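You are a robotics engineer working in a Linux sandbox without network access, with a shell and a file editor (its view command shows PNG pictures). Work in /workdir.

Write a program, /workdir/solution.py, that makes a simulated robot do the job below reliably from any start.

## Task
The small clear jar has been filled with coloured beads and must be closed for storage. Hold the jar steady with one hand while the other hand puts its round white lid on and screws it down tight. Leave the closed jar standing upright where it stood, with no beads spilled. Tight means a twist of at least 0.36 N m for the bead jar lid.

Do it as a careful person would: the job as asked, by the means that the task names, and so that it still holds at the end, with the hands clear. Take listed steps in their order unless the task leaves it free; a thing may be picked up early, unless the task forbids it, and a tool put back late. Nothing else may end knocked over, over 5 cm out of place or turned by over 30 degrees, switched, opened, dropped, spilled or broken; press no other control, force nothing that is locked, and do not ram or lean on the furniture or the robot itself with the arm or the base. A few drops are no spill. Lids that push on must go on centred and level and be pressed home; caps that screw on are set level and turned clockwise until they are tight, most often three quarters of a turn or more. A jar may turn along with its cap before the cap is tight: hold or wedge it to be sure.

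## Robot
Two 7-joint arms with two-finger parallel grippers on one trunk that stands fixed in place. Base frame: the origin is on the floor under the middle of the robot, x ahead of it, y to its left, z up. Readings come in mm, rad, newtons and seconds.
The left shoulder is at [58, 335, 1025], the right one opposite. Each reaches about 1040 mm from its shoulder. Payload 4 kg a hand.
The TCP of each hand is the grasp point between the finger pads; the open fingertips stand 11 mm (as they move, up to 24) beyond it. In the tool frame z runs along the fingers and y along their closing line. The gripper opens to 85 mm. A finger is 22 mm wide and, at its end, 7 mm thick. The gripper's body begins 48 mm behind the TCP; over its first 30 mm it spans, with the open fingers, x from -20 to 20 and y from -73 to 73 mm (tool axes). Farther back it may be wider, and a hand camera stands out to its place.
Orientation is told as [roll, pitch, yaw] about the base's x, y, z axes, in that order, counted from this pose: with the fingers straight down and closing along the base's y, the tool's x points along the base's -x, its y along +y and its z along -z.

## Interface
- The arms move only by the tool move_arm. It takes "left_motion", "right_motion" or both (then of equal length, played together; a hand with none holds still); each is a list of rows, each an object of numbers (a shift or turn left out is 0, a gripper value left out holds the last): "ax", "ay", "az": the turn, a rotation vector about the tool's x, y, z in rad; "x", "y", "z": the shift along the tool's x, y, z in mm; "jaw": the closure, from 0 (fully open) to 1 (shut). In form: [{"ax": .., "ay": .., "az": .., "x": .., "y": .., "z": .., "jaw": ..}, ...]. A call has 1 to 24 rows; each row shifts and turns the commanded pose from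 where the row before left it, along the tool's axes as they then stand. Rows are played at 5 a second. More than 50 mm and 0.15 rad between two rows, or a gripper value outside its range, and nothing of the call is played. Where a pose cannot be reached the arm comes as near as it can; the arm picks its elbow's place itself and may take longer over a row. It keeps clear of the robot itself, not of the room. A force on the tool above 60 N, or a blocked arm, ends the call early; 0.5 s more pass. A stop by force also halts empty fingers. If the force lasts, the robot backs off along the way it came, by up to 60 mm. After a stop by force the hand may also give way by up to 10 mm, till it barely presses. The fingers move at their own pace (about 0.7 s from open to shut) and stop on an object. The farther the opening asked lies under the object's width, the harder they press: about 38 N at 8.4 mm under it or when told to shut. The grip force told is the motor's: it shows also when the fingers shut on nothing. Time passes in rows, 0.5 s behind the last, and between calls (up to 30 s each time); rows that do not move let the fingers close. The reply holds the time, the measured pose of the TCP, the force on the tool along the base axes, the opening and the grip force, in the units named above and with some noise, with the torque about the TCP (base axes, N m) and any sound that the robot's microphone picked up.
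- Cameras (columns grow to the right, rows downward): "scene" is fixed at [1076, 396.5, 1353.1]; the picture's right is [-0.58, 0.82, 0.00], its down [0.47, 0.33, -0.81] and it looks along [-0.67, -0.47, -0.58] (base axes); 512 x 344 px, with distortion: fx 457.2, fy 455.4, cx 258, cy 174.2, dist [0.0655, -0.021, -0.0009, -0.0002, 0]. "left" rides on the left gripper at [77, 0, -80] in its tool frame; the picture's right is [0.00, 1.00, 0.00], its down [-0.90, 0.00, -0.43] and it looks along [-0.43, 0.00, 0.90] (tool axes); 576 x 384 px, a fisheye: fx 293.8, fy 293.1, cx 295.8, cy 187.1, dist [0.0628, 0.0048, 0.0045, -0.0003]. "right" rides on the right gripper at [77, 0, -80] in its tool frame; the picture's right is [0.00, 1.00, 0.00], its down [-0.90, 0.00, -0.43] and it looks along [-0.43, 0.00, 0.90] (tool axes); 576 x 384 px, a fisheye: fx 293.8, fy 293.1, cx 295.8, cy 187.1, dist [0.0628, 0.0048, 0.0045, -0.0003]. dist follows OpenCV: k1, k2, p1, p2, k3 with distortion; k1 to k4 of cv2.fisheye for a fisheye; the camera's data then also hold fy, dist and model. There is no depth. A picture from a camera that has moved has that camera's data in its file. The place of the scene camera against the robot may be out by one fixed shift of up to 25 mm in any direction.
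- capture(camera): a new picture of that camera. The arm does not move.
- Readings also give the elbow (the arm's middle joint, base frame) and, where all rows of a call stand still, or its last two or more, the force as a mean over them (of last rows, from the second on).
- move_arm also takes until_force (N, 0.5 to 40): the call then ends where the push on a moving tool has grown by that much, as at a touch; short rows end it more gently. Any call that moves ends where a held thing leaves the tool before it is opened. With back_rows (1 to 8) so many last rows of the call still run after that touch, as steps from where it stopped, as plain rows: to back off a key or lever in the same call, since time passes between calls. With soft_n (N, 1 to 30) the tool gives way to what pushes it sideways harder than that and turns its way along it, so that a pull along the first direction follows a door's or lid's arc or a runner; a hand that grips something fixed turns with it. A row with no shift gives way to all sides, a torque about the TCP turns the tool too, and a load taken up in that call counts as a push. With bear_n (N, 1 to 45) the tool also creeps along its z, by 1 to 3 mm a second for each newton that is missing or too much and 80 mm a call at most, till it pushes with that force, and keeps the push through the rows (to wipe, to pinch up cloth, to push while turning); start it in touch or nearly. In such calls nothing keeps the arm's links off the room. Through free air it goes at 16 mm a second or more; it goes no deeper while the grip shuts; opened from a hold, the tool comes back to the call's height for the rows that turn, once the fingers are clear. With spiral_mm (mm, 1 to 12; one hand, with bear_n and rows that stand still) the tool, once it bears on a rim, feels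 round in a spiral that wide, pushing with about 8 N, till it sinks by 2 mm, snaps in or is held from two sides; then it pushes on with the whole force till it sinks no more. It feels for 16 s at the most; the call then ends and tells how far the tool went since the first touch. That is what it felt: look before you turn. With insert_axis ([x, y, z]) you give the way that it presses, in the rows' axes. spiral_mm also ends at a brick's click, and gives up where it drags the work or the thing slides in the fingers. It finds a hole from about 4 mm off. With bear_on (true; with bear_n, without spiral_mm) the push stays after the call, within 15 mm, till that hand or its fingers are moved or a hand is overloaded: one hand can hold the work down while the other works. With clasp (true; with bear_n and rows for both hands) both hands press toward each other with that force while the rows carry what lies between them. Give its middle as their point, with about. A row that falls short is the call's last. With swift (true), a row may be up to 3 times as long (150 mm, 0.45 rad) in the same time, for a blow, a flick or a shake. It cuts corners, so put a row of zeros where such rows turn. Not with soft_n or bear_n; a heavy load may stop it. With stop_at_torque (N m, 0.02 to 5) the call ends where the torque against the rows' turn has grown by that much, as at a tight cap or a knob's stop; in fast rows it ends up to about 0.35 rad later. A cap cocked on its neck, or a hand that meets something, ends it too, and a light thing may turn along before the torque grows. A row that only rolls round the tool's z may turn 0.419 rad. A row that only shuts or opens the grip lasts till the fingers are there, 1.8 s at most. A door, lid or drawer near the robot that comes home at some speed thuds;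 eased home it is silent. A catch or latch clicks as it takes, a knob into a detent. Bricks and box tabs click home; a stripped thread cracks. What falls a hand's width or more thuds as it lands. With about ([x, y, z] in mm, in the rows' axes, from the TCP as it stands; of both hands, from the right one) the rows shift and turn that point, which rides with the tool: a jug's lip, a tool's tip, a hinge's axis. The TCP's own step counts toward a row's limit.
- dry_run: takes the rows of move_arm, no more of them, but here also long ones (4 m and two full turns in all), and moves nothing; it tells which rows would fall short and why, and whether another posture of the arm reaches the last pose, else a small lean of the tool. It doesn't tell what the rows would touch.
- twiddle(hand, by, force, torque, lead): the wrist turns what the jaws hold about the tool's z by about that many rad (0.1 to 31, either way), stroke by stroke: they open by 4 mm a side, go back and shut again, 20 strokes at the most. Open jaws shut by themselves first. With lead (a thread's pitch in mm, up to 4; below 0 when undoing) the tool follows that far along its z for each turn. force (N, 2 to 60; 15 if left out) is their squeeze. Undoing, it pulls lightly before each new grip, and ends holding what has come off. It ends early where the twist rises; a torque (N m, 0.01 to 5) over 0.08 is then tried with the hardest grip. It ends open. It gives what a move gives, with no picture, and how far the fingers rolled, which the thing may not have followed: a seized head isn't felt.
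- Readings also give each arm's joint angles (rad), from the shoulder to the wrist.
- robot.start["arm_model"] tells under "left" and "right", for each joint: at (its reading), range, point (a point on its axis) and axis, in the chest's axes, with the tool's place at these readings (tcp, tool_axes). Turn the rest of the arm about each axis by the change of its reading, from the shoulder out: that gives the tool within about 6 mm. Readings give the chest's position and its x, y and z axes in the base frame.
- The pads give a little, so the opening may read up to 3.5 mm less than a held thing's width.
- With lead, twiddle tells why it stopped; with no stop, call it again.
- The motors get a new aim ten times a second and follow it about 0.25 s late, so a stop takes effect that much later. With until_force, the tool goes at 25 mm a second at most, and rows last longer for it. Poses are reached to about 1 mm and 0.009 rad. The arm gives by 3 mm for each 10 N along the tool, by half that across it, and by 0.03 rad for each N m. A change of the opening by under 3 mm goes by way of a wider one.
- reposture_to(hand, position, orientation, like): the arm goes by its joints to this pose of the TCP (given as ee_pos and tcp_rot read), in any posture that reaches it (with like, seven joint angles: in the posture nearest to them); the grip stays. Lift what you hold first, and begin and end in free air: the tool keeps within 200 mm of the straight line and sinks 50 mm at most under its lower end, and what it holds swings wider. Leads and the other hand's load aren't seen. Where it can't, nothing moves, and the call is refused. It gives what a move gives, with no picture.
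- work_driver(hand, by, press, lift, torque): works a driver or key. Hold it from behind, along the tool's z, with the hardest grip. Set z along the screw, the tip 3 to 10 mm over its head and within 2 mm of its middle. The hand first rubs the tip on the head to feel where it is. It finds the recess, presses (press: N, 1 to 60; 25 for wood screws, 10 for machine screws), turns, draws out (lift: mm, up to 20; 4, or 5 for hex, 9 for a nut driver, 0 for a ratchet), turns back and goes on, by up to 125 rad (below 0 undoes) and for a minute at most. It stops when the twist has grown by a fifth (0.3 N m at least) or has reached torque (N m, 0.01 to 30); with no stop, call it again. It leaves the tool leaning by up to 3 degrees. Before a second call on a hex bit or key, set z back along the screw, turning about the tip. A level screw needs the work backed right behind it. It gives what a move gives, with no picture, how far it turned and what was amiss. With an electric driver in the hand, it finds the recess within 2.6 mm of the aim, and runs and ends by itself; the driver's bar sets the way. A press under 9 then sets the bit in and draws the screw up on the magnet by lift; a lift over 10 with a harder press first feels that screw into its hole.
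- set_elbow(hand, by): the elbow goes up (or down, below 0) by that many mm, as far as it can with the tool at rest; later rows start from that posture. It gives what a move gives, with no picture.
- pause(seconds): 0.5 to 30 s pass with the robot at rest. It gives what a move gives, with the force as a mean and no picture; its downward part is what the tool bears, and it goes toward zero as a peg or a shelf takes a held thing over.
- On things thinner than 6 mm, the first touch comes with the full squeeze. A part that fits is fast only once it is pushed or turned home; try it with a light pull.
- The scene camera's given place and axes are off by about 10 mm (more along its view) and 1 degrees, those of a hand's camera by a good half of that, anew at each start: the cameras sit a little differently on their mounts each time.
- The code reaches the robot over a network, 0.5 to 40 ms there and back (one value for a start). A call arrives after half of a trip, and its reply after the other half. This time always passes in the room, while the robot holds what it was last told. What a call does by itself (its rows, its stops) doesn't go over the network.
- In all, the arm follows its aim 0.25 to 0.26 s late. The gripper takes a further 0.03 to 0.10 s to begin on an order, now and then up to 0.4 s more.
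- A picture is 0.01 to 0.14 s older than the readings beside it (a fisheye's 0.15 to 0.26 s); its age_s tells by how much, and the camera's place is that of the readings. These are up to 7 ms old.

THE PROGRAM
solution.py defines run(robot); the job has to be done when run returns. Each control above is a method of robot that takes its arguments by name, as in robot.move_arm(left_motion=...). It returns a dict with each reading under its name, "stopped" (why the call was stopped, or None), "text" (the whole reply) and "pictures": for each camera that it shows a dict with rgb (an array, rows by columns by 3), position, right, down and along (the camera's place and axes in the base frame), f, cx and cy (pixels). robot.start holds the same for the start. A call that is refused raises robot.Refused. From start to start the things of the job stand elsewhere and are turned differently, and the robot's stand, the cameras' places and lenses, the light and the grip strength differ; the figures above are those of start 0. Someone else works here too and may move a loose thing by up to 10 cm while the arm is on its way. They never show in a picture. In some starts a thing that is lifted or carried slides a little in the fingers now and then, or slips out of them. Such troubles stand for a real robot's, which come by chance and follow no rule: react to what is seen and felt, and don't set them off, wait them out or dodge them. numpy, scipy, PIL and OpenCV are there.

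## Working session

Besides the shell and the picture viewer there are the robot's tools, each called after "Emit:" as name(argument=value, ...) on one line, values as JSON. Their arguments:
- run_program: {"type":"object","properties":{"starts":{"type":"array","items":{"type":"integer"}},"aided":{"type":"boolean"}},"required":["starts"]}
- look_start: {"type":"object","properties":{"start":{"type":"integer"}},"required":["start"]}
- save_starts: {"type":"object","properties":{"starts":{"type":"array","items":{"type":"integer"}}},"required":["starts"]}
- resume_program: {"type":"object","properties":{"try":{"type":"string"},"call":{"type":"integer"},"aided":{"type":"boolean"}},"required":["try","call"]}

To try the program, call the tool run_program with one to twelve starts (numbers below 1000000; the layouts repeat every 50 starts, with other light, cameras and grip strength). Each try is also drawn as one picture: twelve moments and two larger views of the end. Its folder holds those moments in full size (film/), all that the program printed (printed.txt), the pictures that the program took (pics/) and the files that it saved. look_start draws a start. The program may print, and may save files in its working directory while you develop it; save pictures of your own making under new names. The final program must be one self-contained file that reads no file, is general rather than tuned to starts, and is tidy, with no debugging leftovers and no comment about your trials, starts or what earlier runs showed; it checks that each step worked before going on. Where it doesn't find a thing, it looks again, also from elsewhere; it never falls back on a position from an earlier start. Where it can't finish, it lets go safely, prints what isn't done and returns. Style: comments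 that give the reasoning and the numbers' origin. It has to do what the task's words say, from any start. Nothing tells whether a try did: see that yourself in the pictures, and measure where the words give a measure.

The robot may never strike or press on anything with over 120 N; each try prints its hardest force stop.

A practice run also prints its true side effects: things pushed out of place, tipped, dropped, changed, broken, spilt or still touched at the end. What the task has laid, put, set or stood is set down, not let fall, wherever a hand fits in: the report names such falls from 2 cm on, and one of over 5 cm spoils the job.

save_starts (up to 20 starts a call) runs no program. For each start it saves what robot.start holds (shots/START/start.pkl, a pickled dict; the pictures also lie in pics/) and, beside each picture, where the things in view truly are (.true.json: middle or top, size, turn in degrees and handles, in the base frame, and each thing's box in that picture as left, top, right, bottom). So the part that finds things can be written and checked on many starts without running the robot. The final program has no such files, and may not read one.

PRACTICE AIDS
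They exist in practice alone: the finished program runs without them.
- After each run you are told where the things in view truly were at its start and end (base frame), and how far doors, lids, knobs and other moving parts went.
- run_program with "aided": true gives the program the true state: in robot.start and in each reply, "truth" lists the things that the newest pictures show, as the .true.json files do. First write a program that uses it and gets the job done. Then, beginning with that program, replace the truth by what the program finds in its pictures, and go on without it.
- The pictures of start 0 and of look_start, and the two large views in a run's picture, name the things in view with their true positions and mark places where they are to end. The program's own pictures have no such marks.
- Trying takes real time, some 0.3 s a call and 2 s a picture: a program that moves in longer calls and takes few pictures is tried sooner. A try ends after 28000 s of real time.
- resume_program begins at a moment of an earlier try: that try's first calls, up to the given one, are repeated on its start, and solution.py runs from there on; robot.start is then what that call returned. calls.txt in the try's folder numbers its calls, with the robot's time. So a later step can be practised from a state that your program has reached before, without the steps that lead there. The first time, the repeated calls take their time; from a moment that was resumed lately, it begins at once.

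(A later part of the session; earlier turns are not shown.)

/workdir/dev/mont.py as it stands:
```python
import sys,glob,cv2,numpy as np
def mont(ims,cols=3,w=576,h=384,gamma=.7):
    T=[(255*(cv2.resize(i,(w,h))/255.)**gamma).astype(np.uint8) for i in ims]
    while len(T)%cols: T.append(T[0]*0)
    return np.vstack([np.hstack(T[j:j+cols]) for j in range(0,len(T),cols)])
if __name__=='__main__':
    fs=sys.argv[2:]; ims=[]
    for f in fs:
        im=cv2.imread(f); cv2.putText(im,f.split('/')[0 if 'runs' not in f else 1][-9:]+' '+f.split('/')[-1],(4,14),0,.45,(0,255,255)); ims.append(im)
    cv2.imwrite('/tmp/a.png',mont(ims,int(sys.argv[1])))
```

View /tmp/a.png

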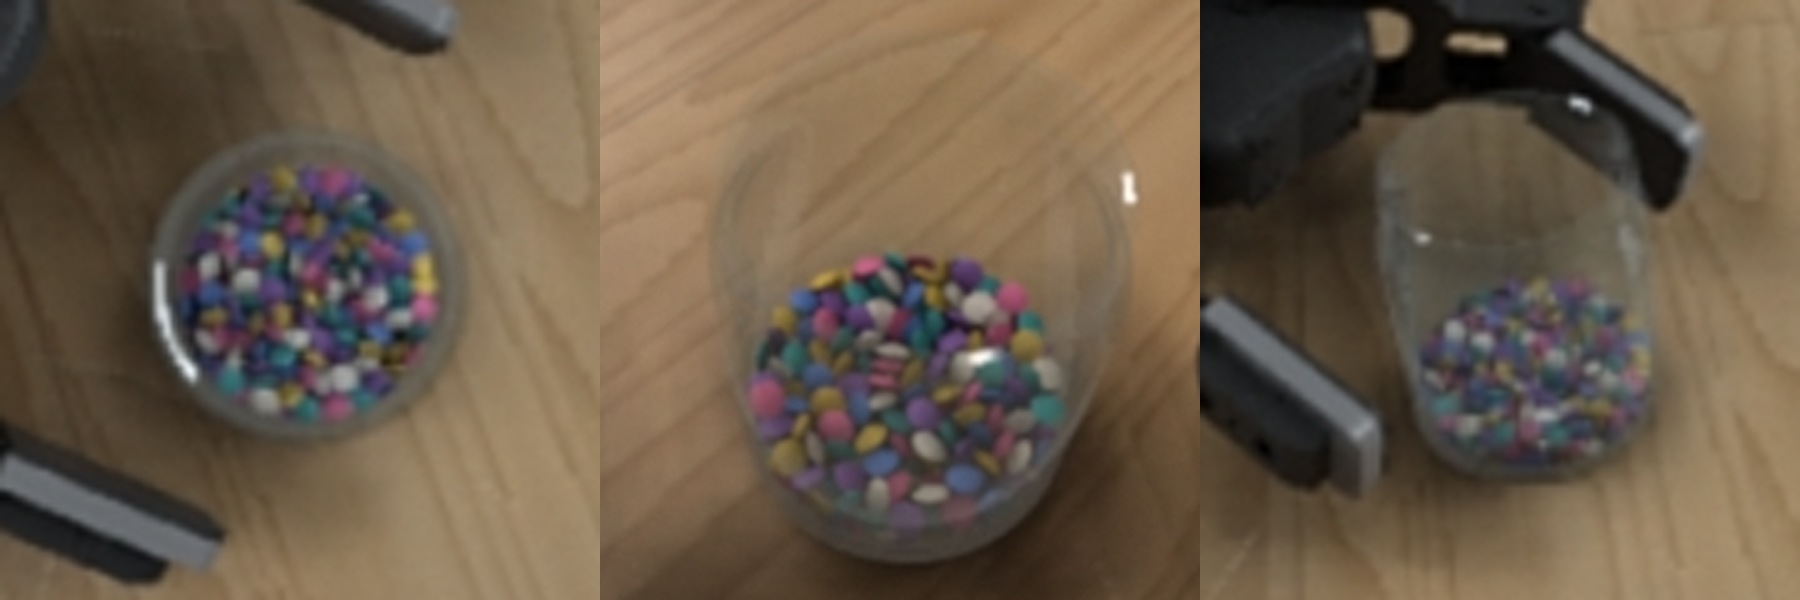

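```bash
cd /workdir; cat > dev/lib1.py <<'E'
import numpy as np, pickle, cv2
from scipy.spatial.transform import Rotation as Rot
np.set_printoptions(precision=2,suppress=True,linewidth=200)
R0=np.diag([-1.,1,-1]); UP=np.array([0,0,1.])
def orient(head,tilt):
    h,a=np.radians(head),np.radians(tilt)
    z=np.array([np.sin(a)*np.cos(h),np.sin(a)*np.sin(h),-np.cos(a)])
    x=np.array([np.cos(a)*np.cos(h),np.cos(a)*np.sin(h),np.sin(a)])
    return np.column_stack([x,np.cross(z,x),z])
def jawof(w): return float(np.clip(1-w/85.,0,1))
class Rig:
    def __init__(s,robot):
        s.r=robot; s.last=robot.start; s.n=0; s.log=[]; s.cmd={h:s.pose(h) for h in ('left','right')}
    def pose(s,h): return np.array(s.last[h+'_ee_pos'],float), Rot.from_euler('xyz',s.last[h+'_tcp_rot']).as_matrix()@R0
    def rows(s,h,way,step=40,turn=.13):
        p,R=s.cmd[h]; out=[]
        for q,Q in way:
            q=np.array(q,float); rv=Rot.from_matrix(R.T@Q).as_rotvec()
            n=max(1,int(np.ceil(max(np.linalg.norm(q-p)/step,np.linalg.norm(rv)/turn))))
            d=(q-p)/n
            for i in range(n):
                t=R.T@d; out.append(dict(x=t[0],y=t[1],z=t[2],ax=rv[0]/n,ay=rv[1]/n,az=rv[2]/n)); R=R@Rot.from_rotvec(rv/n).as_matrix()
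            p=q
        s.cmd[h]=(p,R)
        return [{k:float(v) for k,v in r.items()} for r in out]
    def call(s,name,**kw):
        s.last=getattr(s.r,name)(**kw); s.n+=1; return s.last
    def rep(s,h,tag=''):
        r=s.last; p,R=s.pose(h); c,C=s.cmd[h]
        extra=[l for l in r['text'].split('\n') if not any(l.startswith(k) for k in ('time_s','left_','right_','chest','left joints','right joints'))]
        print(s.n,tag,h[0],'t',r['time_s'],'p',p,'err',p-c,(Rot.from_matrix(R@C.T).as_rotvec()*1000).round(),'F',r[h+'_ft_force'],'T',r[h+'_wrist_torque'],'w',r[h+'_width'],r[h+'_finger_force'],r['stopped'] or '',extra or '')
    def go(s,step=40,jaw=None,kw={},still=0,tag='',**ways):
        rows={h:s.rows(h,w,step) for h,w in ways.items()}
        n=max(map(len,rows.values()))+still
        for h in rows:
            rows[h]+=[{'x':0.} for _ in range(n-len(rows[h]))]
            if jaw is not None: rows[h][0]['jaw']=jaw
        for i in range(0,n,24):
            r=s.call('move_arm',**{h+'_motion':v[i:i+24] for h,v in rows.items()},**kw)
            if r['stopped']: break
        for h in ways: s.rep(h,tag)
        return r
    def jaw(s,h,j,tag='jaw'):
        s.call('move_arm',**{h+'_motion':[{'jaw':j}]}); s.rep(h,tag)
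    def shot(s,c,tag=''):
        r=s.r.capture(camera=c); s.cap=r; s.n+=1
        s.log.append(dict(tag=tag,cam=c,pic=r['pictures'][c],read={k:v for k,v in r.items() if k!='pictures'},last={k:v for k,v in s.last.items() if k!='pictures'}))
        pickle.dump(s.log,open('log.pkl','wb'))
        print('   shot',c,tag,[(t['name'],t['centre'],t.get('yaw'),t.get('tilt')) for t in r.get('truth',[]) if 'bead' in t['name']] if isinstance(r.get('truth',[]),list) else r.get('truth'))
        return r['pictures'][c]
E
cat > dev/e2.py <<'E'
def run(robot):
    g=Rig(robot)
    J=np.array([734,176,800.]); L=np.array([770,-90,800.])
    g.go(left=[([520,330,1080],orient(-100,0)),([600,300,1020],orient(-40,40))],right=[([520,-300,1080],orient(100,0)),([640,-200,1000],orient(40,45))])
    H=orient(-70,72); Q=orient(45,45)
    hp=J+UP*23-H[:,2]*10
    # lid centre of grip: corner (-11,0,21.3) is 1.5 above the desk and 3 behind the axis
    u=np.array([np.cos(np.radians(45)),np.sin(np.radians(45)),0])
    lp=L+UP*1.5-3*u-Q@[-11,0,21.3]
    g.go(left=[(hp-H[:,2]*60+UP*30,H)],right=[(lp+UP*40,Q)])
    g.go(left=[(hp-H[:,2]*45,H),(hp,H)],step=20)
    g.jaw('left',jawof(56)); g.jaw('left',1); g.rep('right')
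    g.shot('left')
    g.jaw('right',jawof(60))
    g.go(right=[(lp+UP*6,Q)],step=20)
    g.shot('right')
    g.go(right=[(lp-UP*8,Q)],step=2,kw=dict(until_force=3),tag='touch')
    g.go(right=[g.cmd['right']],still=3,tag='still')
    p,R=g.pose('right')
    g.cmd['right']=(p,R)
    g.go(right=[(lp,Q)],step=5,still=2,tag='back')
    g.shot('right')
    g.jaw('right',1)
    g.shot('right')
    g.go(right=[(lp+UP*80,Q)],step=20)
    g.shot('right')
    off=Q.T@(lp-L)
    Q2=orient(80,45)
    g.go(right=[(J+UP*80+Q2@off,Q2)],step=30)
    g.go(right=[(J+UP*62+Q2@off,Q2)],step=10,still=3)
    g.shot('right'); g.shot('left'); g.shot('scene')
    g.go(right=[(J+UP*44+Q2@off,Q2)],step=1,kw=dict(until_force=3),tag='touch'); g.rep('left')
    g.shot('right'); g.shot('left')
    print('lid bottom',g.pose('right')[0]-Q2@off)
E
cat dev/lib1.py dev/e2.py > solution.py
```

```text
(no output)
```

Emit:
run_program(starts=[0], aided=true)

```text
start 0: the program ran to its end; ended at 28 s after 25 calls; force stops 0; side effects: bead jar is still touched; bead jar/cap is still touched; picture: runs/004_start0/film.png
truly, at the start (base frame, mm): bead jar middle [734.0, 176.0, 828.0], turned 58.0 degrees; bead jar lid middle [770.0, -90.0, 805.0], turned -90.0 degrees
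truly, at the end (base frame, mm): bead jar middle [734.0, 176.0, 828.0], turned 57.0 degrees; bead jar lid middle [734.0, 176.0, 857.0], turned -55.0 degrees; card panel middle [1067.0, 133.0, 810.0], its own corners [[996.0, 186.0, 810.0], [998.0, 77.0, 810.0], [1139.0, 81.0, 810.0], [1137.0, 190.0, 810.0]], 100% lying open; masking tape strip middle [1042.0, 26.0, 813.0], turned -90.0 degrees; lilac ink pad middle [1059.0, 296.0, 814.0], turned -105.0 degrees; grey ink pad lid middle [929.0, -122.0, 820.0], turned 2.0 degrees; grey ink pad middle [929.0, -122.0, 814.0], turned 2.0 degrees; stamping press middle [1098.0, 110.0, 812.0], turned -90.0 degrees; scrap paper sheet middle [1098.0, 112.0, 809.0], its own corners [[989.0, 194.0, 809.0], [990.0, 28.0, 809.0], [1207.0, 30.0, 809.0], [1206.0, 195.0, 809.0]], 100% lying open; glass craft mat middle [1108.0, 56.0, 802.0], turned -90.0 degrees; background stamp middle [1070.0, -114.0, 817.0], turned -89.0 degrees
truly, parts that move: stamping press lid turns from 0 (shut) to 181 (open) degrees: 181 at the start, 181 to 181 on the way, 181 at the end
 0.0  
12 back r t 18.4 p [762.5 -97.8 824.1] err [-0.23 -0.53 -0.24] [-1.  1.  0.] F [0.3, -0.4, -1.1] T [0.0, -0.03, 0.01] w 60.3 0.0  
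   shot right  [('bead jar', [733.0, 176.0, 828.0], 57.0, 1), ('bead jar lid', [770.0, -90.0, 805.0], -90.0, 0)]
14 jaw r t 19.8 p [762.3 -97.9 825.2] err [-0.43 -0.63  0.86] [-1.  1.  0.] F [-0.9, 0.5, -0.5] T [-0.01, 0.01, 0.0] w 49.0 37.2  
   shot right  [('bead jar', [733.0, 176.0, 828.0], 57.0, 1), ('bead jar lid', [770.0, -90.0, 807.0], -90.0, 0)]
16  r t 21.1 p [762.1 -97.  905.1] err [-0.63  0.27  0.76] [-2.  2.  1.] F [0.6, 0.5, 0.0] T [0.02, 0.03, -0.03] w 49.0 37.2  
   shot right  [('bead jar', [733.0, 175.0, 828.0], 57.0, 1), ('bead jar lid', [770.0, -89.0, 887.0], -90.0, 0)]
18  r t 23.4 p [732.3 167.3 903.4] err [ 0.09  1.43 -0.94] [ 0. -8. -2.] F [0.7, -0.1, 0.8] T [0.0, 0.04, 0.02] w 49.0 37.4  
19  r t 25.0 p [730.8 165.9 885.5] err [-1.41  0.03 -0.84] [-1.  2. -0.] F [0.1, 0.0, -0.7] T [0.01, 0.01, 0.0] w 49.0 37.3  
   shot right  [('bead jar', [733.0, 175.0, 828.0], 57.0, 1), ('bead jar lid', [733.0, 177.0, 867.0], -55.0, 0)]
   shot left  [('bead jar', [733.0, 175.0, 828.0], 57.0, 1), ('bead jar lid', [733.0, 177.0, 867.0], -55.0, 0)]
   shot scene  [('bead jar', [733.0, 175.0, 828.0], 57.0, 1), ('bead jar lid', [733.0, 177.0, 867.0], -55.0, 0)]
23 touch r t 28.4 p [731.7 164.9 875.4] err [-0.51 -0.97  7.06] [-1.  2. -2.] F [-0.9, 0.6, 0.5] T [0.02, 0.07, 0.0] w 49.0 37.8 stopped in row 14 (right hand): the force on the tool changed by as much as was asked; the commanded pose now lies on the row's line, as far along as the tool got ["stopped in row 14 (right hand): the force on the tool changed by as much as was asked; the commanded pose now lies on the row's line, as far along as the tool got"]
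23  l t 28.4 p [730.2 184.7 824.8] err [-0.55 -0.24 -1.29] [ 5. -4. -3.] F [0.1, 0.1, -0.4] T [0.02, -0.06, -0.02] w 46.3 36.6 stopped in row 14 (right hand): the force on the tool changed by as much as was asked; the commanded pose now lies on the row's line, as far along as the tool got ["stopped in row 14 (right hand): the force on the tool changed by as much as was asked; the commanded pose now lies on the row's line, as far along as the tool got"]
   shot right  [('bead jar', [734.0, 176.0, 828.0], 57.0, 0), ('bead jar lid', [734.0, 176.0, 857.0], -55.0, 0)]
   shot left  [('bead jar', [734.0, 176.0, 828.0], 57.0, 0), ('bead jar lid', [734.0, 176.0, 857.0], -55.0, 0)]
lid bottom [733.49 175.03 851.06]
```

```bash
cd /workdir; head -24 runs/004_start0/printed.txt | cut -c1-250; python3 dev/mont.py 3 $(ls runs/004_start0/pics/*.png | grep -v 000_ | tail -9)
```

```text
1  l t 4.7 p [ 600.4  300.1 1018.3] err [ 0.4  0.1 -1.7] [-1.  5.  2.] F [0.0, 0.5, 0.1] T [0.02, -0.05, 0.04] w 85.3 0.1  
1  r t 4.7 p [ 640.9 -200.5 1000.2] err [ 0.9 -0.5  0.2] [-1.  6. -3.] F [-0.2, 0.7, 0.0] T [0.03, -0.01, 0.0] w 85.3 0.0  
2  l t 7.2 p [711.5 237.4 873.3] err [ 0.27 -1.16 -1.33] [3. 1. 0.] F [0.2, -0.3, -0.2] T [0.03, 0.01, -0.01] w 85.3 0.0  
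2  r t 7.2 p [761.8 -98.4 864.4] err [-0.93 -1.13  0.06] [-1.  1.  0.] F [0.6, 0.4, 0.8] T [-0.01, 0.01, 0.02] w 85.3 0.0  
3  l t 8.7 p [730.3 184.1 824.9] err [-0.45 -0.84 -1.19] [ 3.  1. -2.] F [-0.1, 0.1, 0.5] T [-0.04, 0.01, -0.02] w 85.3 0.0  
4 jaw l t 9.8 p [729.9 184.6 824.8] err [-0.85 -0.34 -1.29] [ 3.  2. -2.] F [0.2, -0.4, -0.7] T [-0.01, 0.01, -0.01] w 56.3 0.0  
5 jaw l t 11.3 p [729.9 184.7 824.9] err [-0.85 -0.24 -1.19] [ 3.  2. -4.] F [-0.8, 1.2, 0.3] T [-0.02, -0.05, 0.03] w 46.3 36.7  
5  r t 11.3 p [761.9 -98.4 864.4] err [-0.83 -1.13  0.06] [-1.  1.  0.] F [0.6, -0.7, 0.9] T [-0.02, 0.03, -0.01] w 85.3 0.0  
   shot left  [('bead jar', [733.0, 176.0, 828.0], 57.0, 1), ('bead jar lid', [770.0, -90.0, 805.0], -90.0, 0)]
7 jaw r t 12.9 p [761.9 -98.4 864.4] err [-0.83 -1.13  0.06] [-1.  1.  0.] F [-0.3, 0.1, 0.7] T [-0.01, -0.03, 0.03] w 60.3 0.1  
8  r t 13.9 p [763.3 -97.4 831.8] err [ 0.57 -0.13  1.46] [-0.  1.  1.] F [0.5, 0.6, 1.0] T [-0.01, -0.01, -0.02] w 60.3 0.0  
   shot right  [('bead jar', [733.0, 176.0, 828.0], 57.0, 1), ('bead jar lid', [770.0, -90.0, 805.0], -90.0, 0)]
10 touch r t 15.9 p [762.5 -96.6 821.1] err [-0.23  0.67  4.76] [-1.  1.  0.] F [0.4, -0.1, 0.9] T [-0.01, -0.01, -0.03] w 60.3 0.7 stopped in row 7 (right hand): the force on the tool changed by as much as was asked; the commanded pose now lies on t
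11 still r t 17.2 p [762.6 -96.5 821.1] err [-0.13  0.77  4.76] [-1.  1.  0.] F [-0.6, -0.3, 0.8] T [-0.01, -0.04, -0.01] w 60.3 0.0  
12 back r t 18.4 p [762.5 -97.8 824.1] err [-0.23 -0.53 -0.24] [-1.  1.  0.] F [0.3, -0.4, -1.1] T [0.0, -0.03, 0.01] w 60.3 0.0  
   shot right  [('bead jar', [733.0, 176.0, 828.0], 57.0, 1), ('bead jar lid', [770.0, -90.0, 805.0], -90.0, 0)]
14 jaw r t 19.8 p [762.3 -97.9 825.2] err [-0.43 -0.63  0.86] [-1.  1.  0.] F [-0.9, 0.5, -0.5] T [-0.01, 0.01, 0.0] w 49.0 37.2  
   shot right  [('bead jar', [733.0, 176.0, 828.0], 57.0, 1), ('bead jar lid', [770.0, -90.0, 807.0], -90.0, 0)]
16  r t 21.1 p [762.1 -97.  905.1] err [-0.63  0.27  0.76] [-2.  2.  1.] F [0.6, 0.5, 0.0] T [0.02, 0.03, -0.03] w 49.0 37.2  
   shot right  [('bead jar', [733.0, 175.0, 828.0], 57.0, 1), ('bead jar lid', [770.0, -89.0, 887.0], -90.0, 0)]
18  r t 23.4 p [732.3 167.3 903.4] err [ 0.09  1.43 -0.94] [ 0. -8. -2.] F [0.7, -0.1, 0.8] T [0.0, 0.04, 0.02] w 49.0 37.4  
19  r t 25.0 p [730.8 165.9 885.5] err [-1.41  0.03 -0.84] [-1.  2. -0.] F [0.1, 0.0, -0.7] T [0.01, 0.01, 0.0] w 49.0 37.3  
   shot right  [('bead jar', [733.0, 175.0, 828.0], 57.0, 1), ('bead jar lid', [733.0, 177.0, 867.0], -55.0, 0)]
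   shot left  [('bead jar', [733.0, 175.0, 828.0], 57.0, 1), ('bead jar lid', [733.0, 177.0, 867.0], -55.0, 0)]
```

View /tmp/a.png

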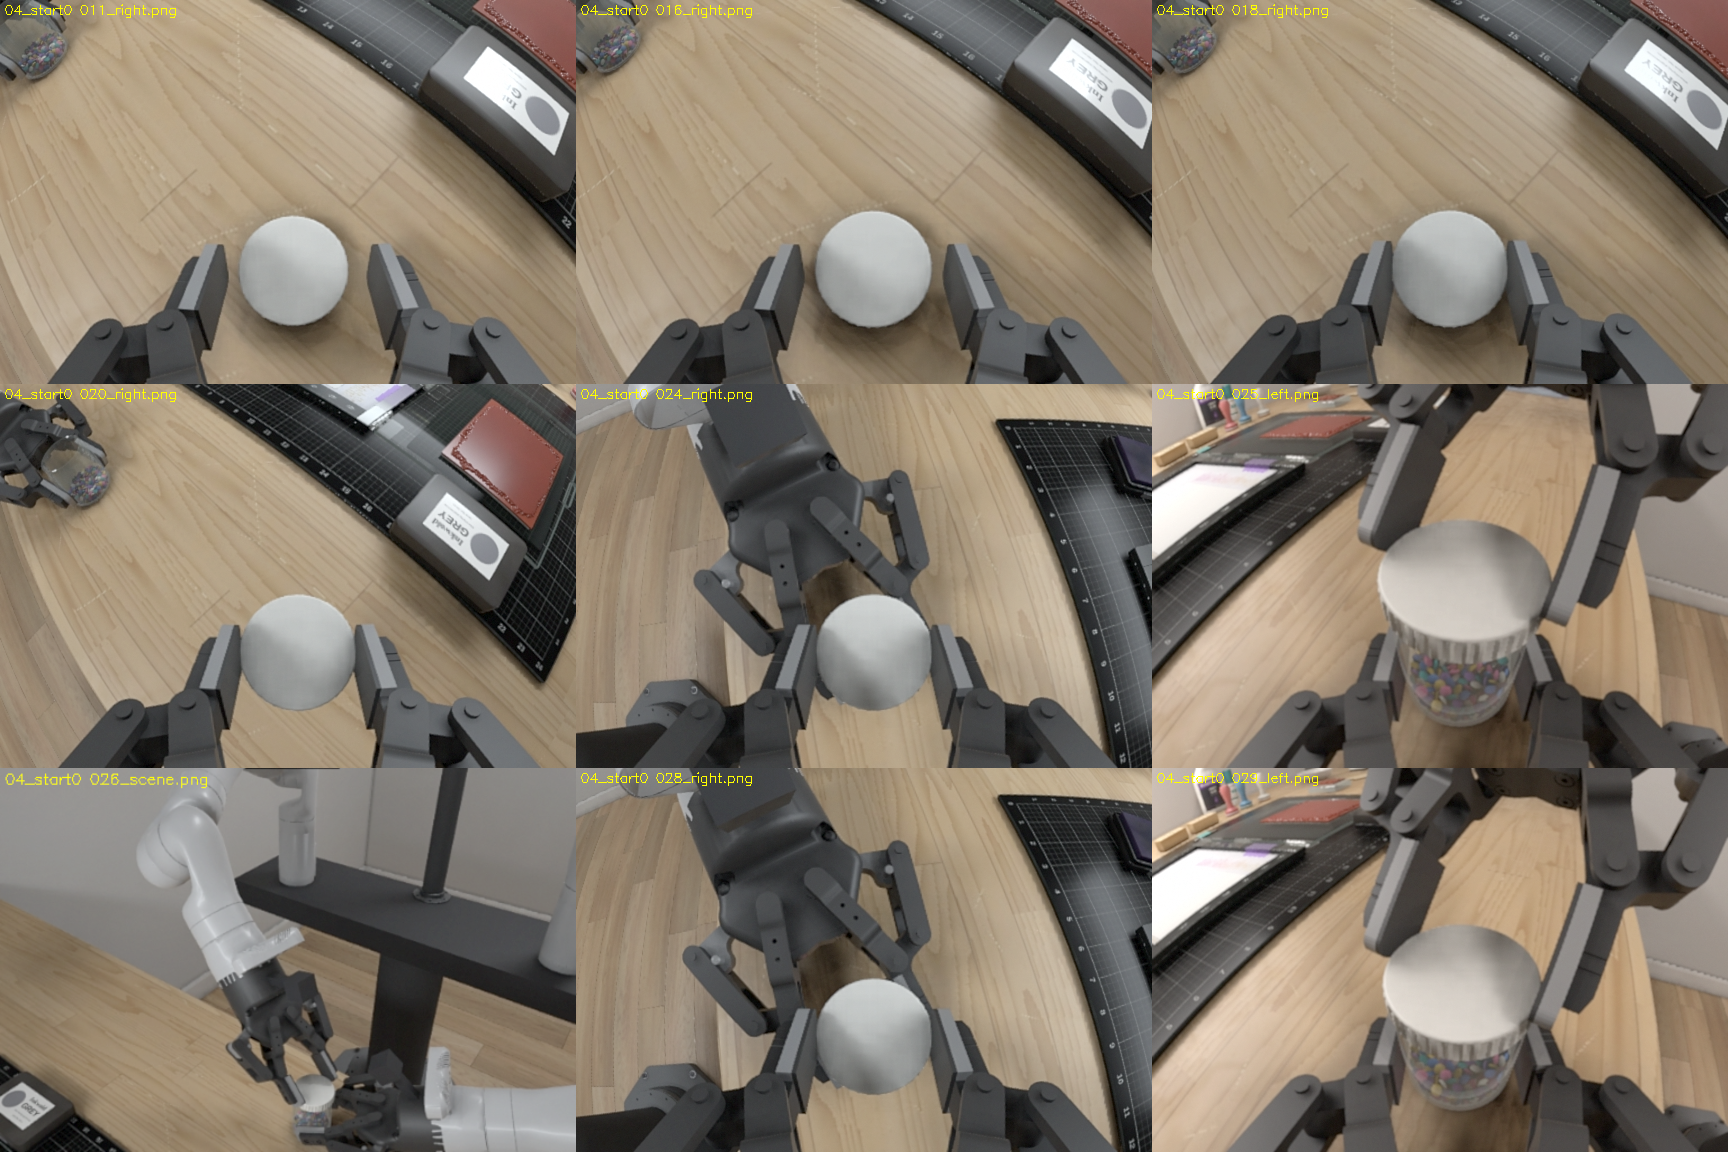

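```bash
cd /workdir; cat > dev/e3.py <<'E'
def run(robot):
    g=Rig(robot)
    J=np.array([734,176,800.]); 
    p,R=g.pose('right'); Q2=orient(80,45)
    off=Q2.T@(np.array([732.2,165.9,0])-[734,176,0]); z=p[2]
    g.cmd['right']=(np.array([732.2,165.9,z]),Q2)
    def at(h,z): 
        Q=orient(h,45); q=J+Q@off; q[2]=z; return q,Q
    down=[float(v) for v in Q2.T@-UP]
    for k in range(12):
        for h0 in (80,):
            r=g.go(right=[at(h,z) for h in np.linspace(80,38,8)[1:]],kw=dict(stop_at_torque=0.3,bear_n=4,insert_axis=down),tag='stroke%d'%k); g.rep('left')
        g.shot('left')
        if r['stopped'] or 'torque' in r['text'].split('chest axes')[-1]: break
        z=g.pose('right')[0][2]; g.cmd['right']=(np.r_[g.cmd['right'][0][:2],z],g.cmd['right'][1])
        g.jaw('right',jawof(58))
        g.go(right=[at(h,z) for h in np.linspace(38,80,8)[1:]],tag='back')
        g.jaw('right',1)
    g.call('pause',seconds=1); g.rep('right'); g.rep('left')
E
cat dev/lib1.py dev/e3.py > solution.py; cat runs/004_start0/calls.txt | tail -4
```

```text
22 25.0 s capture
23 28.4 s move_arm
24 28.4 s capture
25 28.4 s capture
```

Emit:
resume_program(try="004_start0", call=23, aided=true)

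```text
start 0: the program ran to its end; ended at 72 s after 33 calls; force stops 0; side effects: bead jar is still touched; bead jar/cap is still touched; picture: runs/005_start0/film.png
truly, at the start (base frame, mm): bead jar middle [734.0, 176.0, 828.0], turned 58.0 degrees; bead jar lid middle [770.0, -90.0, 805.0], turned -90.0 degrees
truly, at the end (base frame, mm): bead jar middle [734.0, 177.0, 828.0], turned 57.0 degrees; bead jar lid middle [734.0, 176.0, 854.0], turned 48.0 degrees; card panel middle [1067.0, 133.0, 810.0], its own corners [[996.0, 186.0, 810.0], [998.0, 77.0, 810.0], [1139.0, 81.0, 810.0], [1137.0, 190.0, 810.0]], 100% lying open; masking tape strip middle [1042.0, 26.0, 813.0], turned -90.0 degrees; lilac ink pad middle [1059.0, 296.0, 814.0], turned -105.0 degrees; grey ink pad lid middle [929.0, -122.0, 820.0], turned 2.0 degrees; grey ink pad middle [929.0, -122.0, 814.0], turned 2.0 degrees; stamping press middle [1098.0, 110.0, 812.0], turned -90.0 degrees; scrap paper sheet middle [1098.0, 112.0, 809.0], its own corners [[989.0, 194.0, 809.0], [990.0, 28.0, 809.0], [1207.0, 30.0, 809.0], [1206.0, 195.0, 809.0]], 100% lying open; glass craft mat middle [1108.0, 56.0, 802.0], turned -90.0 degrees; background stamp middle [1070.0, -114.0, 817.0], turned -89.0 degrees
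truly, parts that move: stamping press lid turns from 0 (shut) to 181 (open) degrees: 181 at the start, 181 to 181 on the way, 181 at the end
 F [0.1, -0.4, 3.5] T [0.0, 0.11, 0.05] w 48.5 37.7  
21  l t 57.5 p [729.9 185.4 824.7] err [-0.3  0.8  0.1] [-1. -2. -0.] F [0.3, 1.2, 0.2] T [0.02, -0.18, -0.03] w 46.5 36.3  
   shot left  [('bead jar', [734.0, 176.0, 828.0], 57.0, 1), ('bead jar lid', [734.0, 175.0, 855.0], 96.0, 1)]
23 jaw r t 59.5 p [724.6 166.4 862.4] err [-1.3 -3.3 -2.9] [-2.  0. -1.] F [-0.1, 0.8, -0.1] T [0.0, -0.03, 0.02] w 58.0 0.2  
24 back r t 61.5 p [731.6 161.9 861.8] err [-0.6 -4.  -3.5] [ 3. -2. -1.] F [0.2, 0.8, -0.9] T [-0.03, -0.06, -0.01] w 58.0 0.1  
25 jaw r t 63.1 p [731.5 162.2 861.9] err [-0.7 -3.7 -3.4] [ 1. -2. -2.] F [1.5, -0.7, -0.2] T [-0.04, -0.03, 0.0] w 49.3 37.3  
26 stroke5 r t 65.0 p [723.3 166.6 861.7] err [-2.6 -3.1 -3.6] [1. 2. 9.] F [-2.1, -0.8, 3.6] T [-0.09, 0.14, 0.25] w 49.3 37.4  
26  l t 65.0 p [730.  185.2 824.7] err [-0.2  0.6  0.1] [ 1. -4. -6.] F [1.6, 0.7, -0.4] T [0.01, -0.13, -0.25] w 46.5 36.4  
   shot left  [('bead jar', [734.0, 176.0, 828.0], 57.0, 1), ('bead jar lid', [734.0, 175.0, 854.0], 54.0, 1)]
28 jaw r t 66.3 p [723.7 166.8 861.5] err [-2.2 -2.9 -0.2] [ 1.  5. 12.] F [0.4, -0.3, -0.3] T [0.0, 0.04, 0.0] w 58.0 0.0  
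29 back r t 68.2 p [731.1 162.  858.7] err [-1.1 -3.9 -3. ] [-4. -2.  1.] F [0.3, 0.2, -0.3] T [-0.03, 0.01, -0.02] w 58.0 0.0  
30 jaw r t 69.9 p [731.4 162.4 859.1] err [-0.8 -3.5 -2.6] [ 2.  1. -2.] F [2.2, -0.2, -0.3] T [-0.01, -0.01, 0.0] w 48.2 37.2  
31 stroke6 r t 70.9 p [729.6 164.1 859.2] err [ 3.7 -5.6 -2.5] [  5.  -3. 611.] F [0.8, 1.3, 0.4] T [0.02, -0.01, -0.51] w 48.2 37.1 stopped in row 3 (right hand): the torque grew by the amount asked; the commanded pose is now the measured one ['stopped in row 3 (right hand): the torque grew by the amount asked; the commanded pose is now the measured one']
31  l t 70.9 p [729.7 186.7 824.7] err [-0.5  2.1  0.1] [-2. -7. -5.] F [-1.3, 0.1, -0.2] T [-0.09, -0.03, 0.4] w 46.5 36.7 stopped in row 3 (right hand): the torque grew by the amount asked; the commanded pose is now the measured one ['stopped in row 3 (right hand): the torque grew by the amount asked; the commanded pose is now the measured one']
   shot left  [('bead jar', [733.0, 177.0, 828.0], 57.0, 1), ('bead jar lid', [733.0, 177.0, 854.0], 48.0, 1)]
33  r t 72.4 p [729.8 163.7 859.1] err [ 3.9 -6.  -2.6] [  6.  -2. 613.] F [0.0, 0.1, 0.1] T [0.03, 0.05, -0.52] w 48.2 37.4  
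33  l t 72.4 p [729.9 186.2 824.7] err [-0.3  1.6  0.1] [-2. -6. -7.] F [0.3, -0.7, -0.1] T [-0.03, -0.04, 0.47] w 46.5 36.8
```

```bash
cd /workdir; cut -c1-190 runs/005_start0/printed.txt | head -32; python3 dev/mont.py 3 $(ls runs/005_start0/pics/*left.png | grep -v 000_ | sed -n '1p;4p;$p')
```

```text
1 stroke0 r t 30.3 p [724.9 168.6 874.9] err [-1.  -1.1 -0.5] [ 2. -3. -2.] F [-1.4, 0.9, 2.7] T [0.15, 0.19, 0.05] w 48.6 37.8  
1  l t 30.3 p [730.2 184.4 824.5] err [ 0.  -0.2 -0.1] [ 0. -1. -2.] F [1.9, -0.2, -0.3] T [-0.1, -0.13, -0.02] w 46.5 36.5  
   shot left  [('bead jar', [734.0, 175.0, 828.0], 57.0, 0), ('bead jar lid', [734.0, 175.0, 856.0], -97.0, 0)]
3 jaw r t 31.2 p [725.9 168.3 872. ] err [-0.  -1.4 -2.9] [ 1. -1. -2.] F [-0.6, 0.1, -0.3] T [-0.01, 0.03, -0.02] w 57.6 0.1  
4 back r t 33.9 p [732.3 164.5 872.1] err [ 0.1 -1.4 -2.8] [ 1. -4.  3.] F [-1.4, 0.8, -0.4] T [0.01, 0.02, -0.03] w 57.6 0.1  
5 jaw r t 36.1 p [732.5 164.7 872.6] err [ 0.3 -1.2 -2.3] [ 1. -4.  3.] F [-1.0, -3.6, 2.3] T [-0.01, 0.01, 0.01] w 49.0 37.0  
6 stroke1 r t 38.0 p [724.6 167.8 872.4] err [-1.3 -1.9 -2.5] [ 1. -4.  2.] F [-2.1, -0.1, 2.9] T [0.01, 0.05, 0.08] w 49.0 37.1  
6  l t 38.0 p [730.1 185.  824.6] err [-0.1  0.4  0. ] [-0.  0. -1.] F [2.3, -0.4, 0.9] T [0.0, -0.05, 0.0] w 46.5 36.7  
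   shot left  [('bead jar', [734.0, 176.0, 828.0], 57.0, 1), ('bead jar lid', [734.0, 175.0, 856.0], -139.0, 0)]
8 jaw r t 38.9 p [725.6 168.2 870.3] err [-0.3 -1.5 -2.1] [-0. -2. -0.] F [-0.7, 0.1, -0.6] T [0.0, 0.02, 0.0] w 58.6 0.1  
9 back r t 40.8 p [732.  163.7 869.3] err [-0.2 -2.2 -3.1] [ 3. -4. -2.] F [-0.6, 0.0, 0.5] T [-0.02, 0.01, 0.02] w 58.6 0.1  
10 jaw r t 42.4 p [731.9 163.5 869.4] err [-0.3 -2.4 -3. ] [ 3. -4. -2.] F [0.6, -0.1, 0.0] T [0.03, 0.0, 0.02] w 49.0 37.6  
11 stroke2 r t 44.4 p [724.7 167.9 869. ] err [-1.2 -1.8 -3.4] [ 1. -4.  2.] F [-1.9, -0.1, 2.7] T [-0.02, 0.06, 0.03] w 49.0 37.7  
11  l t 44.4 p [730.  185.  824.6] err [-0.2  0.4  0. ] [ 0. -1.  1.] F [-0.1, 0.1, 0.4] T [-0.04, -0.04, -0.01] w 46.5 36.1  
   shot left  [('bead jar', [734.0, 175.0, 828.0], 57.0, 1), ('bead jar lid', [734.0, 175.0, 855.0], 179.0, 1)]
13 jaw r t 45.3 p [725.1 167.3 865.7] err [-0.8 -2.4 -3.3] [-0. -2. -0.] F [0.2, -0.7, 0.4] T [0.01, 0.02, -0.01] w 58.4 0.0  
14 back r t 47.2 p [730.8 164.1 866.5] err [-1.4 -1.8 -2.5] [ 0. -7.  1.] F [0.4, 0.0, -0.6] T [-0.02, -0.01, -0.03] w 58.4 0.1  
15 jaw r t 48.6 p [731.7 164.1 866.9] err [-0.5 -1.8 -2.1] [-1. -6. -1.] F [1.4, -1.5, 1.8] T [0.01, -0.05, -0.01] w 48.8 37.1  
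16 stroke3 r t 50.5 p [724.6 167.7 866.6] err [-1.3 -2.  -2.4] [ 2. -0.  2.] F [-0.4, -0.6, 2.5] T [0.04, 0.08, 0.08] w 48.8 37.1  
16  l t 50.5 p [729.7 185.1 824.7] err [-0.5  0.5  0.1] [ 0. -1. -1.] F [-0.2, 0.4, 0.3] T [0.0, -0.11, -0.02] w 46.5 36.7  
   shot left  [('bead jar', [734.0, 175.0, 828.0], 57.0, 1), ('bead jar lid', [734.0, 175.0, 855.0], 138.0, 1)]
18 jaw r t 51.4 p [724.6 167.4 864.5] err [-1.3 -2.3 -2.1] [ 2. -0.  2.] F [-0.1, 0.1, 0.4] T [0.02, 0.01, 0.01] w 57.3 0.1  
19 back r t 53.4 p [731.1 163.3 865.4] err [-1.1 -2.6 -1.2] [ 0. -7.  1.] F [-1.3, 0.5, -0.4] T [-0.02, -0.01, -0.03] w 57.3 0.1  
20 jaw r t 55.5 p [731.6 162.8 865.6] err [-0.6 -3.1 -1. ] [ 1. -5. -2.] F [0.6, 0.2, 0.7] T [-0.05, -0.1, -0.04] w 48.5 37.8  
21 stroke4 r t 57.5 p [723.9 167.4 865.3] err [-2.  -2.3 -1.3] [-2.  0.  6.] F [0.1, -0.4, 3.5] T [0.0, 0.11, 0.05] w 48.5 37.7  
21  l t 57.5 p [729.9 185.4 824.7] err [-0.3  0.8  0.1] [-1. -2. -0.] F [0.3, 1.2, 0.2] T [0.02, -0.18, -0.03] w 46.5 36.3  
   shot left  [('bead jar', [734.0, 176.0, 828.0], 57.0, 1), ('bead jar lid', [734.0, 175.0, 855.0], 96.0, 1)]
23 jaw r t 59.5 p [724.6 166.4 862.4] err [-1.3 -3.3 -2.9] [-2.  0. -1.] F [-0.1, 0.8, -0.1] T [0.0, -0.03, 0.02] w 58.0 0.2  
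24 back r t 61.5 p [731.6 161.9 861.8] err [-0.6 -4.  -3.5] [ 3. -2. -1.] F [0.2, 0.8, -0.9] T [-0.03, -0.06, -0.01] w 58.0 0.1  
25 jaw r t 63.1 p [731.5 162.2 861.9] err [-0.7 -3.7 -3.4] [ 1. -2. -2.] F [1.5, -0.7, -0.2] T [-0.04, -0.03, 0.0] w 49.3 37.3  
26 stroke5 r t 65.0 p [723.3 166.6 861.7] err [-2.6 -3.1 -3.6] [1. 2. 9.] F [-2.1, -0.8, 3.6] T [-0.09, 0.14, 0.25] w 49.3 37.4  
26  l t 65.0 p [730.  185.2 824.7] err [-0.2  0.6  0.1] [ 1. -4. -6.] F [1.6, 0.7, -0.4] T [0.01, -0.13, -0.25] w 46.5 36.4  
```

View /tmp/a.png

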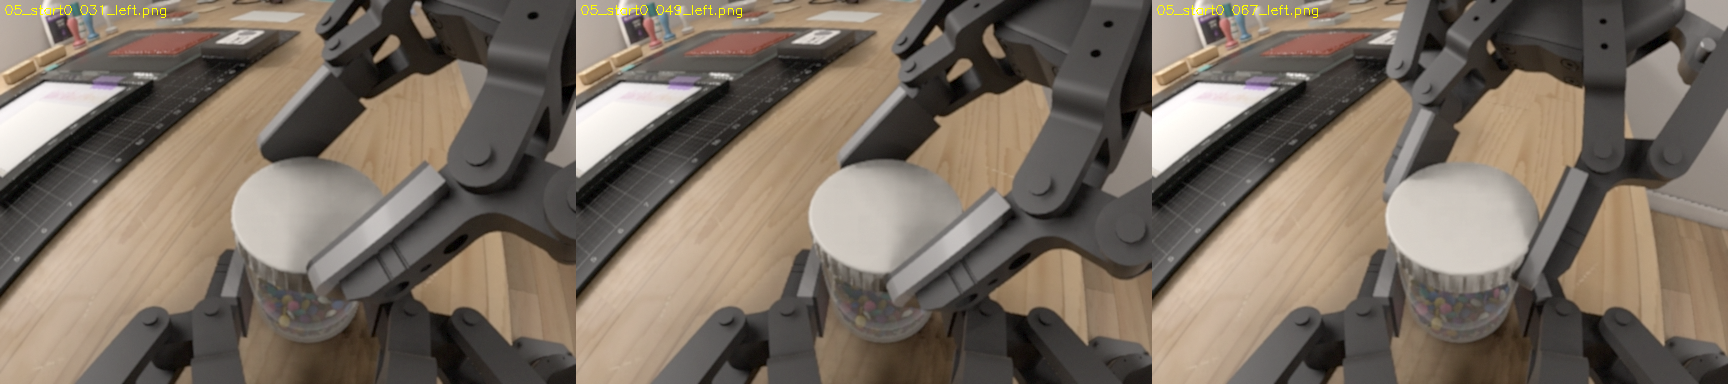

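```bash
cd /workdir
cat > dev/e4.py <<'E'
def run(robot):
    g=Rig(robot)
    Q2=orient(80,45)
    c=np.array([732.2,165.9,886.3])
    g.cmd['right']=(c,Q2)
    u=np.array([np.cos(np.radians(80)),np.sin(np.radians(80)),0]); v=np.cross(UP,u)
    for d in [2*v,3*v,4*v,6*v,-3*v,2*u,3*u,4*u,6*u,-3*u,-5*u]:
        print('offset',d)
        g.go(right=[(c+d,Q2)],step=10,still=1)
        g.shot('scene')
        r=g.go(right=[(c+d-UP*16,Q2)],step=1,kw=dict(until_force=3),tag='touch')
        z=g.pose('right')[0][2]
        g.cmd['right']=(np.r_[(c+d)[:2],z],Q2)
        g.shot('left')
        g.go(right=[(c+d,Q2)],step=5,tag='up')
E
sed -i "s/r\['stopped'\] or '',extra or ''/(r['stopped'] or '')[:50],[e for e in extra if not e.startswith('stopped')] or ''/" dev/lib1.py
cat dev/lib1.py dev/e4.py > solution.py
```

```text
(no output)
```

Emit:
resume_program(try="004_start0", call=19, aided=true)

```text
start 0: the program ran to its end; ended at 74 s after 55 calls; force stops 0; side effects: bead jar is still touched; bead jar/cap is still touched; picture: runs/006_start0/film.png
truly, at the start (base frame, mm): bead jar middle [734.0, 176.0, 828.0], turned 58.0 degrees; bead jar lid middle [770.0, -90.0, 805.0], turned -90.0 degrees
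truly, at the end (base frame, mm): bead jar middle [734.0, 176.0, 828.0], turned 57.0 degrees; bead jar lid middle [734.0, 172.0, 867.0], turned -55.0 degrees; card panel middle [1067.0, 133.0, 810.0], its own corners [[996.0, 186.0, 810.0], [998.0, 77.0, 810.0], [1139.0, 81.0, 810.0], [1137.0, 190.0, 810.0]], 100% lying open; masking tape strip middle [1042.0, 26.0, 813.0], turned -90.0 degrees; lilac ink pad middle [1059.0, 296.0, 814.0], turned -105.0 degrees; grey ink pad lid middle [929.0, -122.0, 820.0], turned 2.0 degrees; grey ink pad middle [929.0, -122.0, 814.0], turned 2.0 degrees; stamping press middle [1098.0, 110.0, 812.0], turned -90.0 degrees; scrap paper sheet middle [1098.0, 112.0, 809.0], its own corners [[989.0, 194.0, 809.0], [990.0, 28.0, 809.0], [1207.0, 30.0, 809.0], [1206.0, 195.0, 809.0]], 100% lying open; glass craft mat middle [1108.0, 56.0, 802.0], turned -90.0 degrees; background stamp middle [1070.0, -114.0, 817.0], turned -89.0 degrees
truly, parts that move: stamping press lid turns from 0 (shut) to 181 (open) degrees: 181 at the start, 181 to 181 on the way, 181 at the end
uch r t 59.2 p [733.7 168.7 880.1] err [ 0.81 -1.14  9.8 ] [-1.  1. -1.] F [-0.8, 0.3, 0.2] T [0.03, 0.01, 0.04] w 48.6 36.4 stopped in row 10 (right hand): the force on the t 
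   shot left  [('bead jar', [733.0, 176.0, 828.0], 57.0, 0), ('bead jar lid', [736.0, 180.0, 862.0], -55.0, 0)]
40 up r t 60.1 p [733.4 168.6 885.4] err [ 0.51 -1.24 -0.9 ] [-1.  1. -1.] F [1.2, -0.2, -0.1] T [0.04, -0.04, -0.02] w 48.6 36.4  
offset [1.04 5.91 0.  ]
41  r t 61.0 p [732.9 171.2 885.9] err [-0.34 -0.61 -0.4 ] [-1.  1. -1.] F [1.0, 0.4, -0.3] T [-0.01, 0.04, -0.04] w 48.6 37.3  
   shot scene  [('bead jar', [733.0, 176.0, 828.0], 57.0, 1), ('bead jar lid', [735.0, 182.0, 867.0], -55.0, 0)]
43 touch r t 63.6 p [733.6 171.2 880.2] err [ 0.36 -0.61  9.9 ] [-1.  1. -1.] F [-0.3, -0.3, 1.6] T [0.03, 0.02, -0.01] w 48.6 37.5 stopped in row 10 (right hand): the force on the t 
   shot left  [('bead jar', [733.0, 176.0, 828.0], 57.0, 0), ('bead jar lid', [736.0, 182.0, 862.0], -55.0, 0)]
45 up r t 64.5 p [732.8 171.2 887. ] err [-0.44 -0.61  0.7 ] [-1.  0.  0.] F [0.0, -0.4, -0.3] T [0.03, 0.02, -0.04] w 48.6 37.6  
offset [-0.52 -2.95 -0.  ]
46  r t 65.4 p [731.4 163.7 887.9] err [-0.28  0.75  1.6 ] [-1.  1. -1.] F [-0.3, 0.3, -0.2] T [-0.01, 0.02, 0.01] w 48.6 36.8  
   shot scene  [('bead jar', [733.0, 176.0, 828.0], 57.0, 1), ('bead jar lid', [733.0, 175.0, 869.0], -55.0, 0)]
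48 touch r t 68.4 p [731.2 161.7 880.1] err [-0.48 -1.25  9.8 ] [-0.  1. -0.] F [0.0, -0.3, 1.9] T [0.0, 0.03, -0.02] w 48.6 37.2 stopped in row 12 (right hand): the force on the t 
   shot left  [('bead jar', [733.0, 176.0, 828.0], 57.0, 0), ('bead jar lid', [733.0, 173.0, 862.0], -55.0, 0)]
50 up r t 69.3 p [730.3 162.4 885.8] err [-1.38 -0.55 -0.5 ] [-1.  0. -2.] F [-0.1, 0.0, -0.7] T [-0.01, 0.01, 0.0] w 48.6 37.2  
offset [-0.87 -4.92 -0.  ]
51  r t 70.2 p [731.7 160.6 884.4] err [ 0.37 -0.38 -1.9 ] [-1.  2. -0.] F [-0.3, -0.4, -0.4] T [-0.01, 0.01, 0.0] w 48.6 37.4  
   shot scene  [('bead jar', [733.0, 176.0, 828.0], 57.0, 1), ('bead jar lid', [734.0, 172.0, 866.0], -55.0, 0)]
53 touch r t 72.6 p [731.9 161.3 880.4] err [ 0.57  0.32 10.1 ] [-1.  2. -0.] F [-0.3, -0.6, 0.7] T [0.01, 0.02, 0.02] w 48.6 37.6 stopped in row 9 (right hand): the force on the to 
   shot left  [('bead jar', [734.0, 176.0, 828.0], 57.0, 1), ('bead jar lid', [734.0, 172.0, 862.0], -55.0, 0)]
55 up r t 73.5 p [731.8 161.  885.9] err [ 0.47  0.02 -0.4 ] [-1.  0. -2.] F [1.3, 0.5, -0.4] T [0.01, -0.01, 0.0] w 48.6 37.7
```

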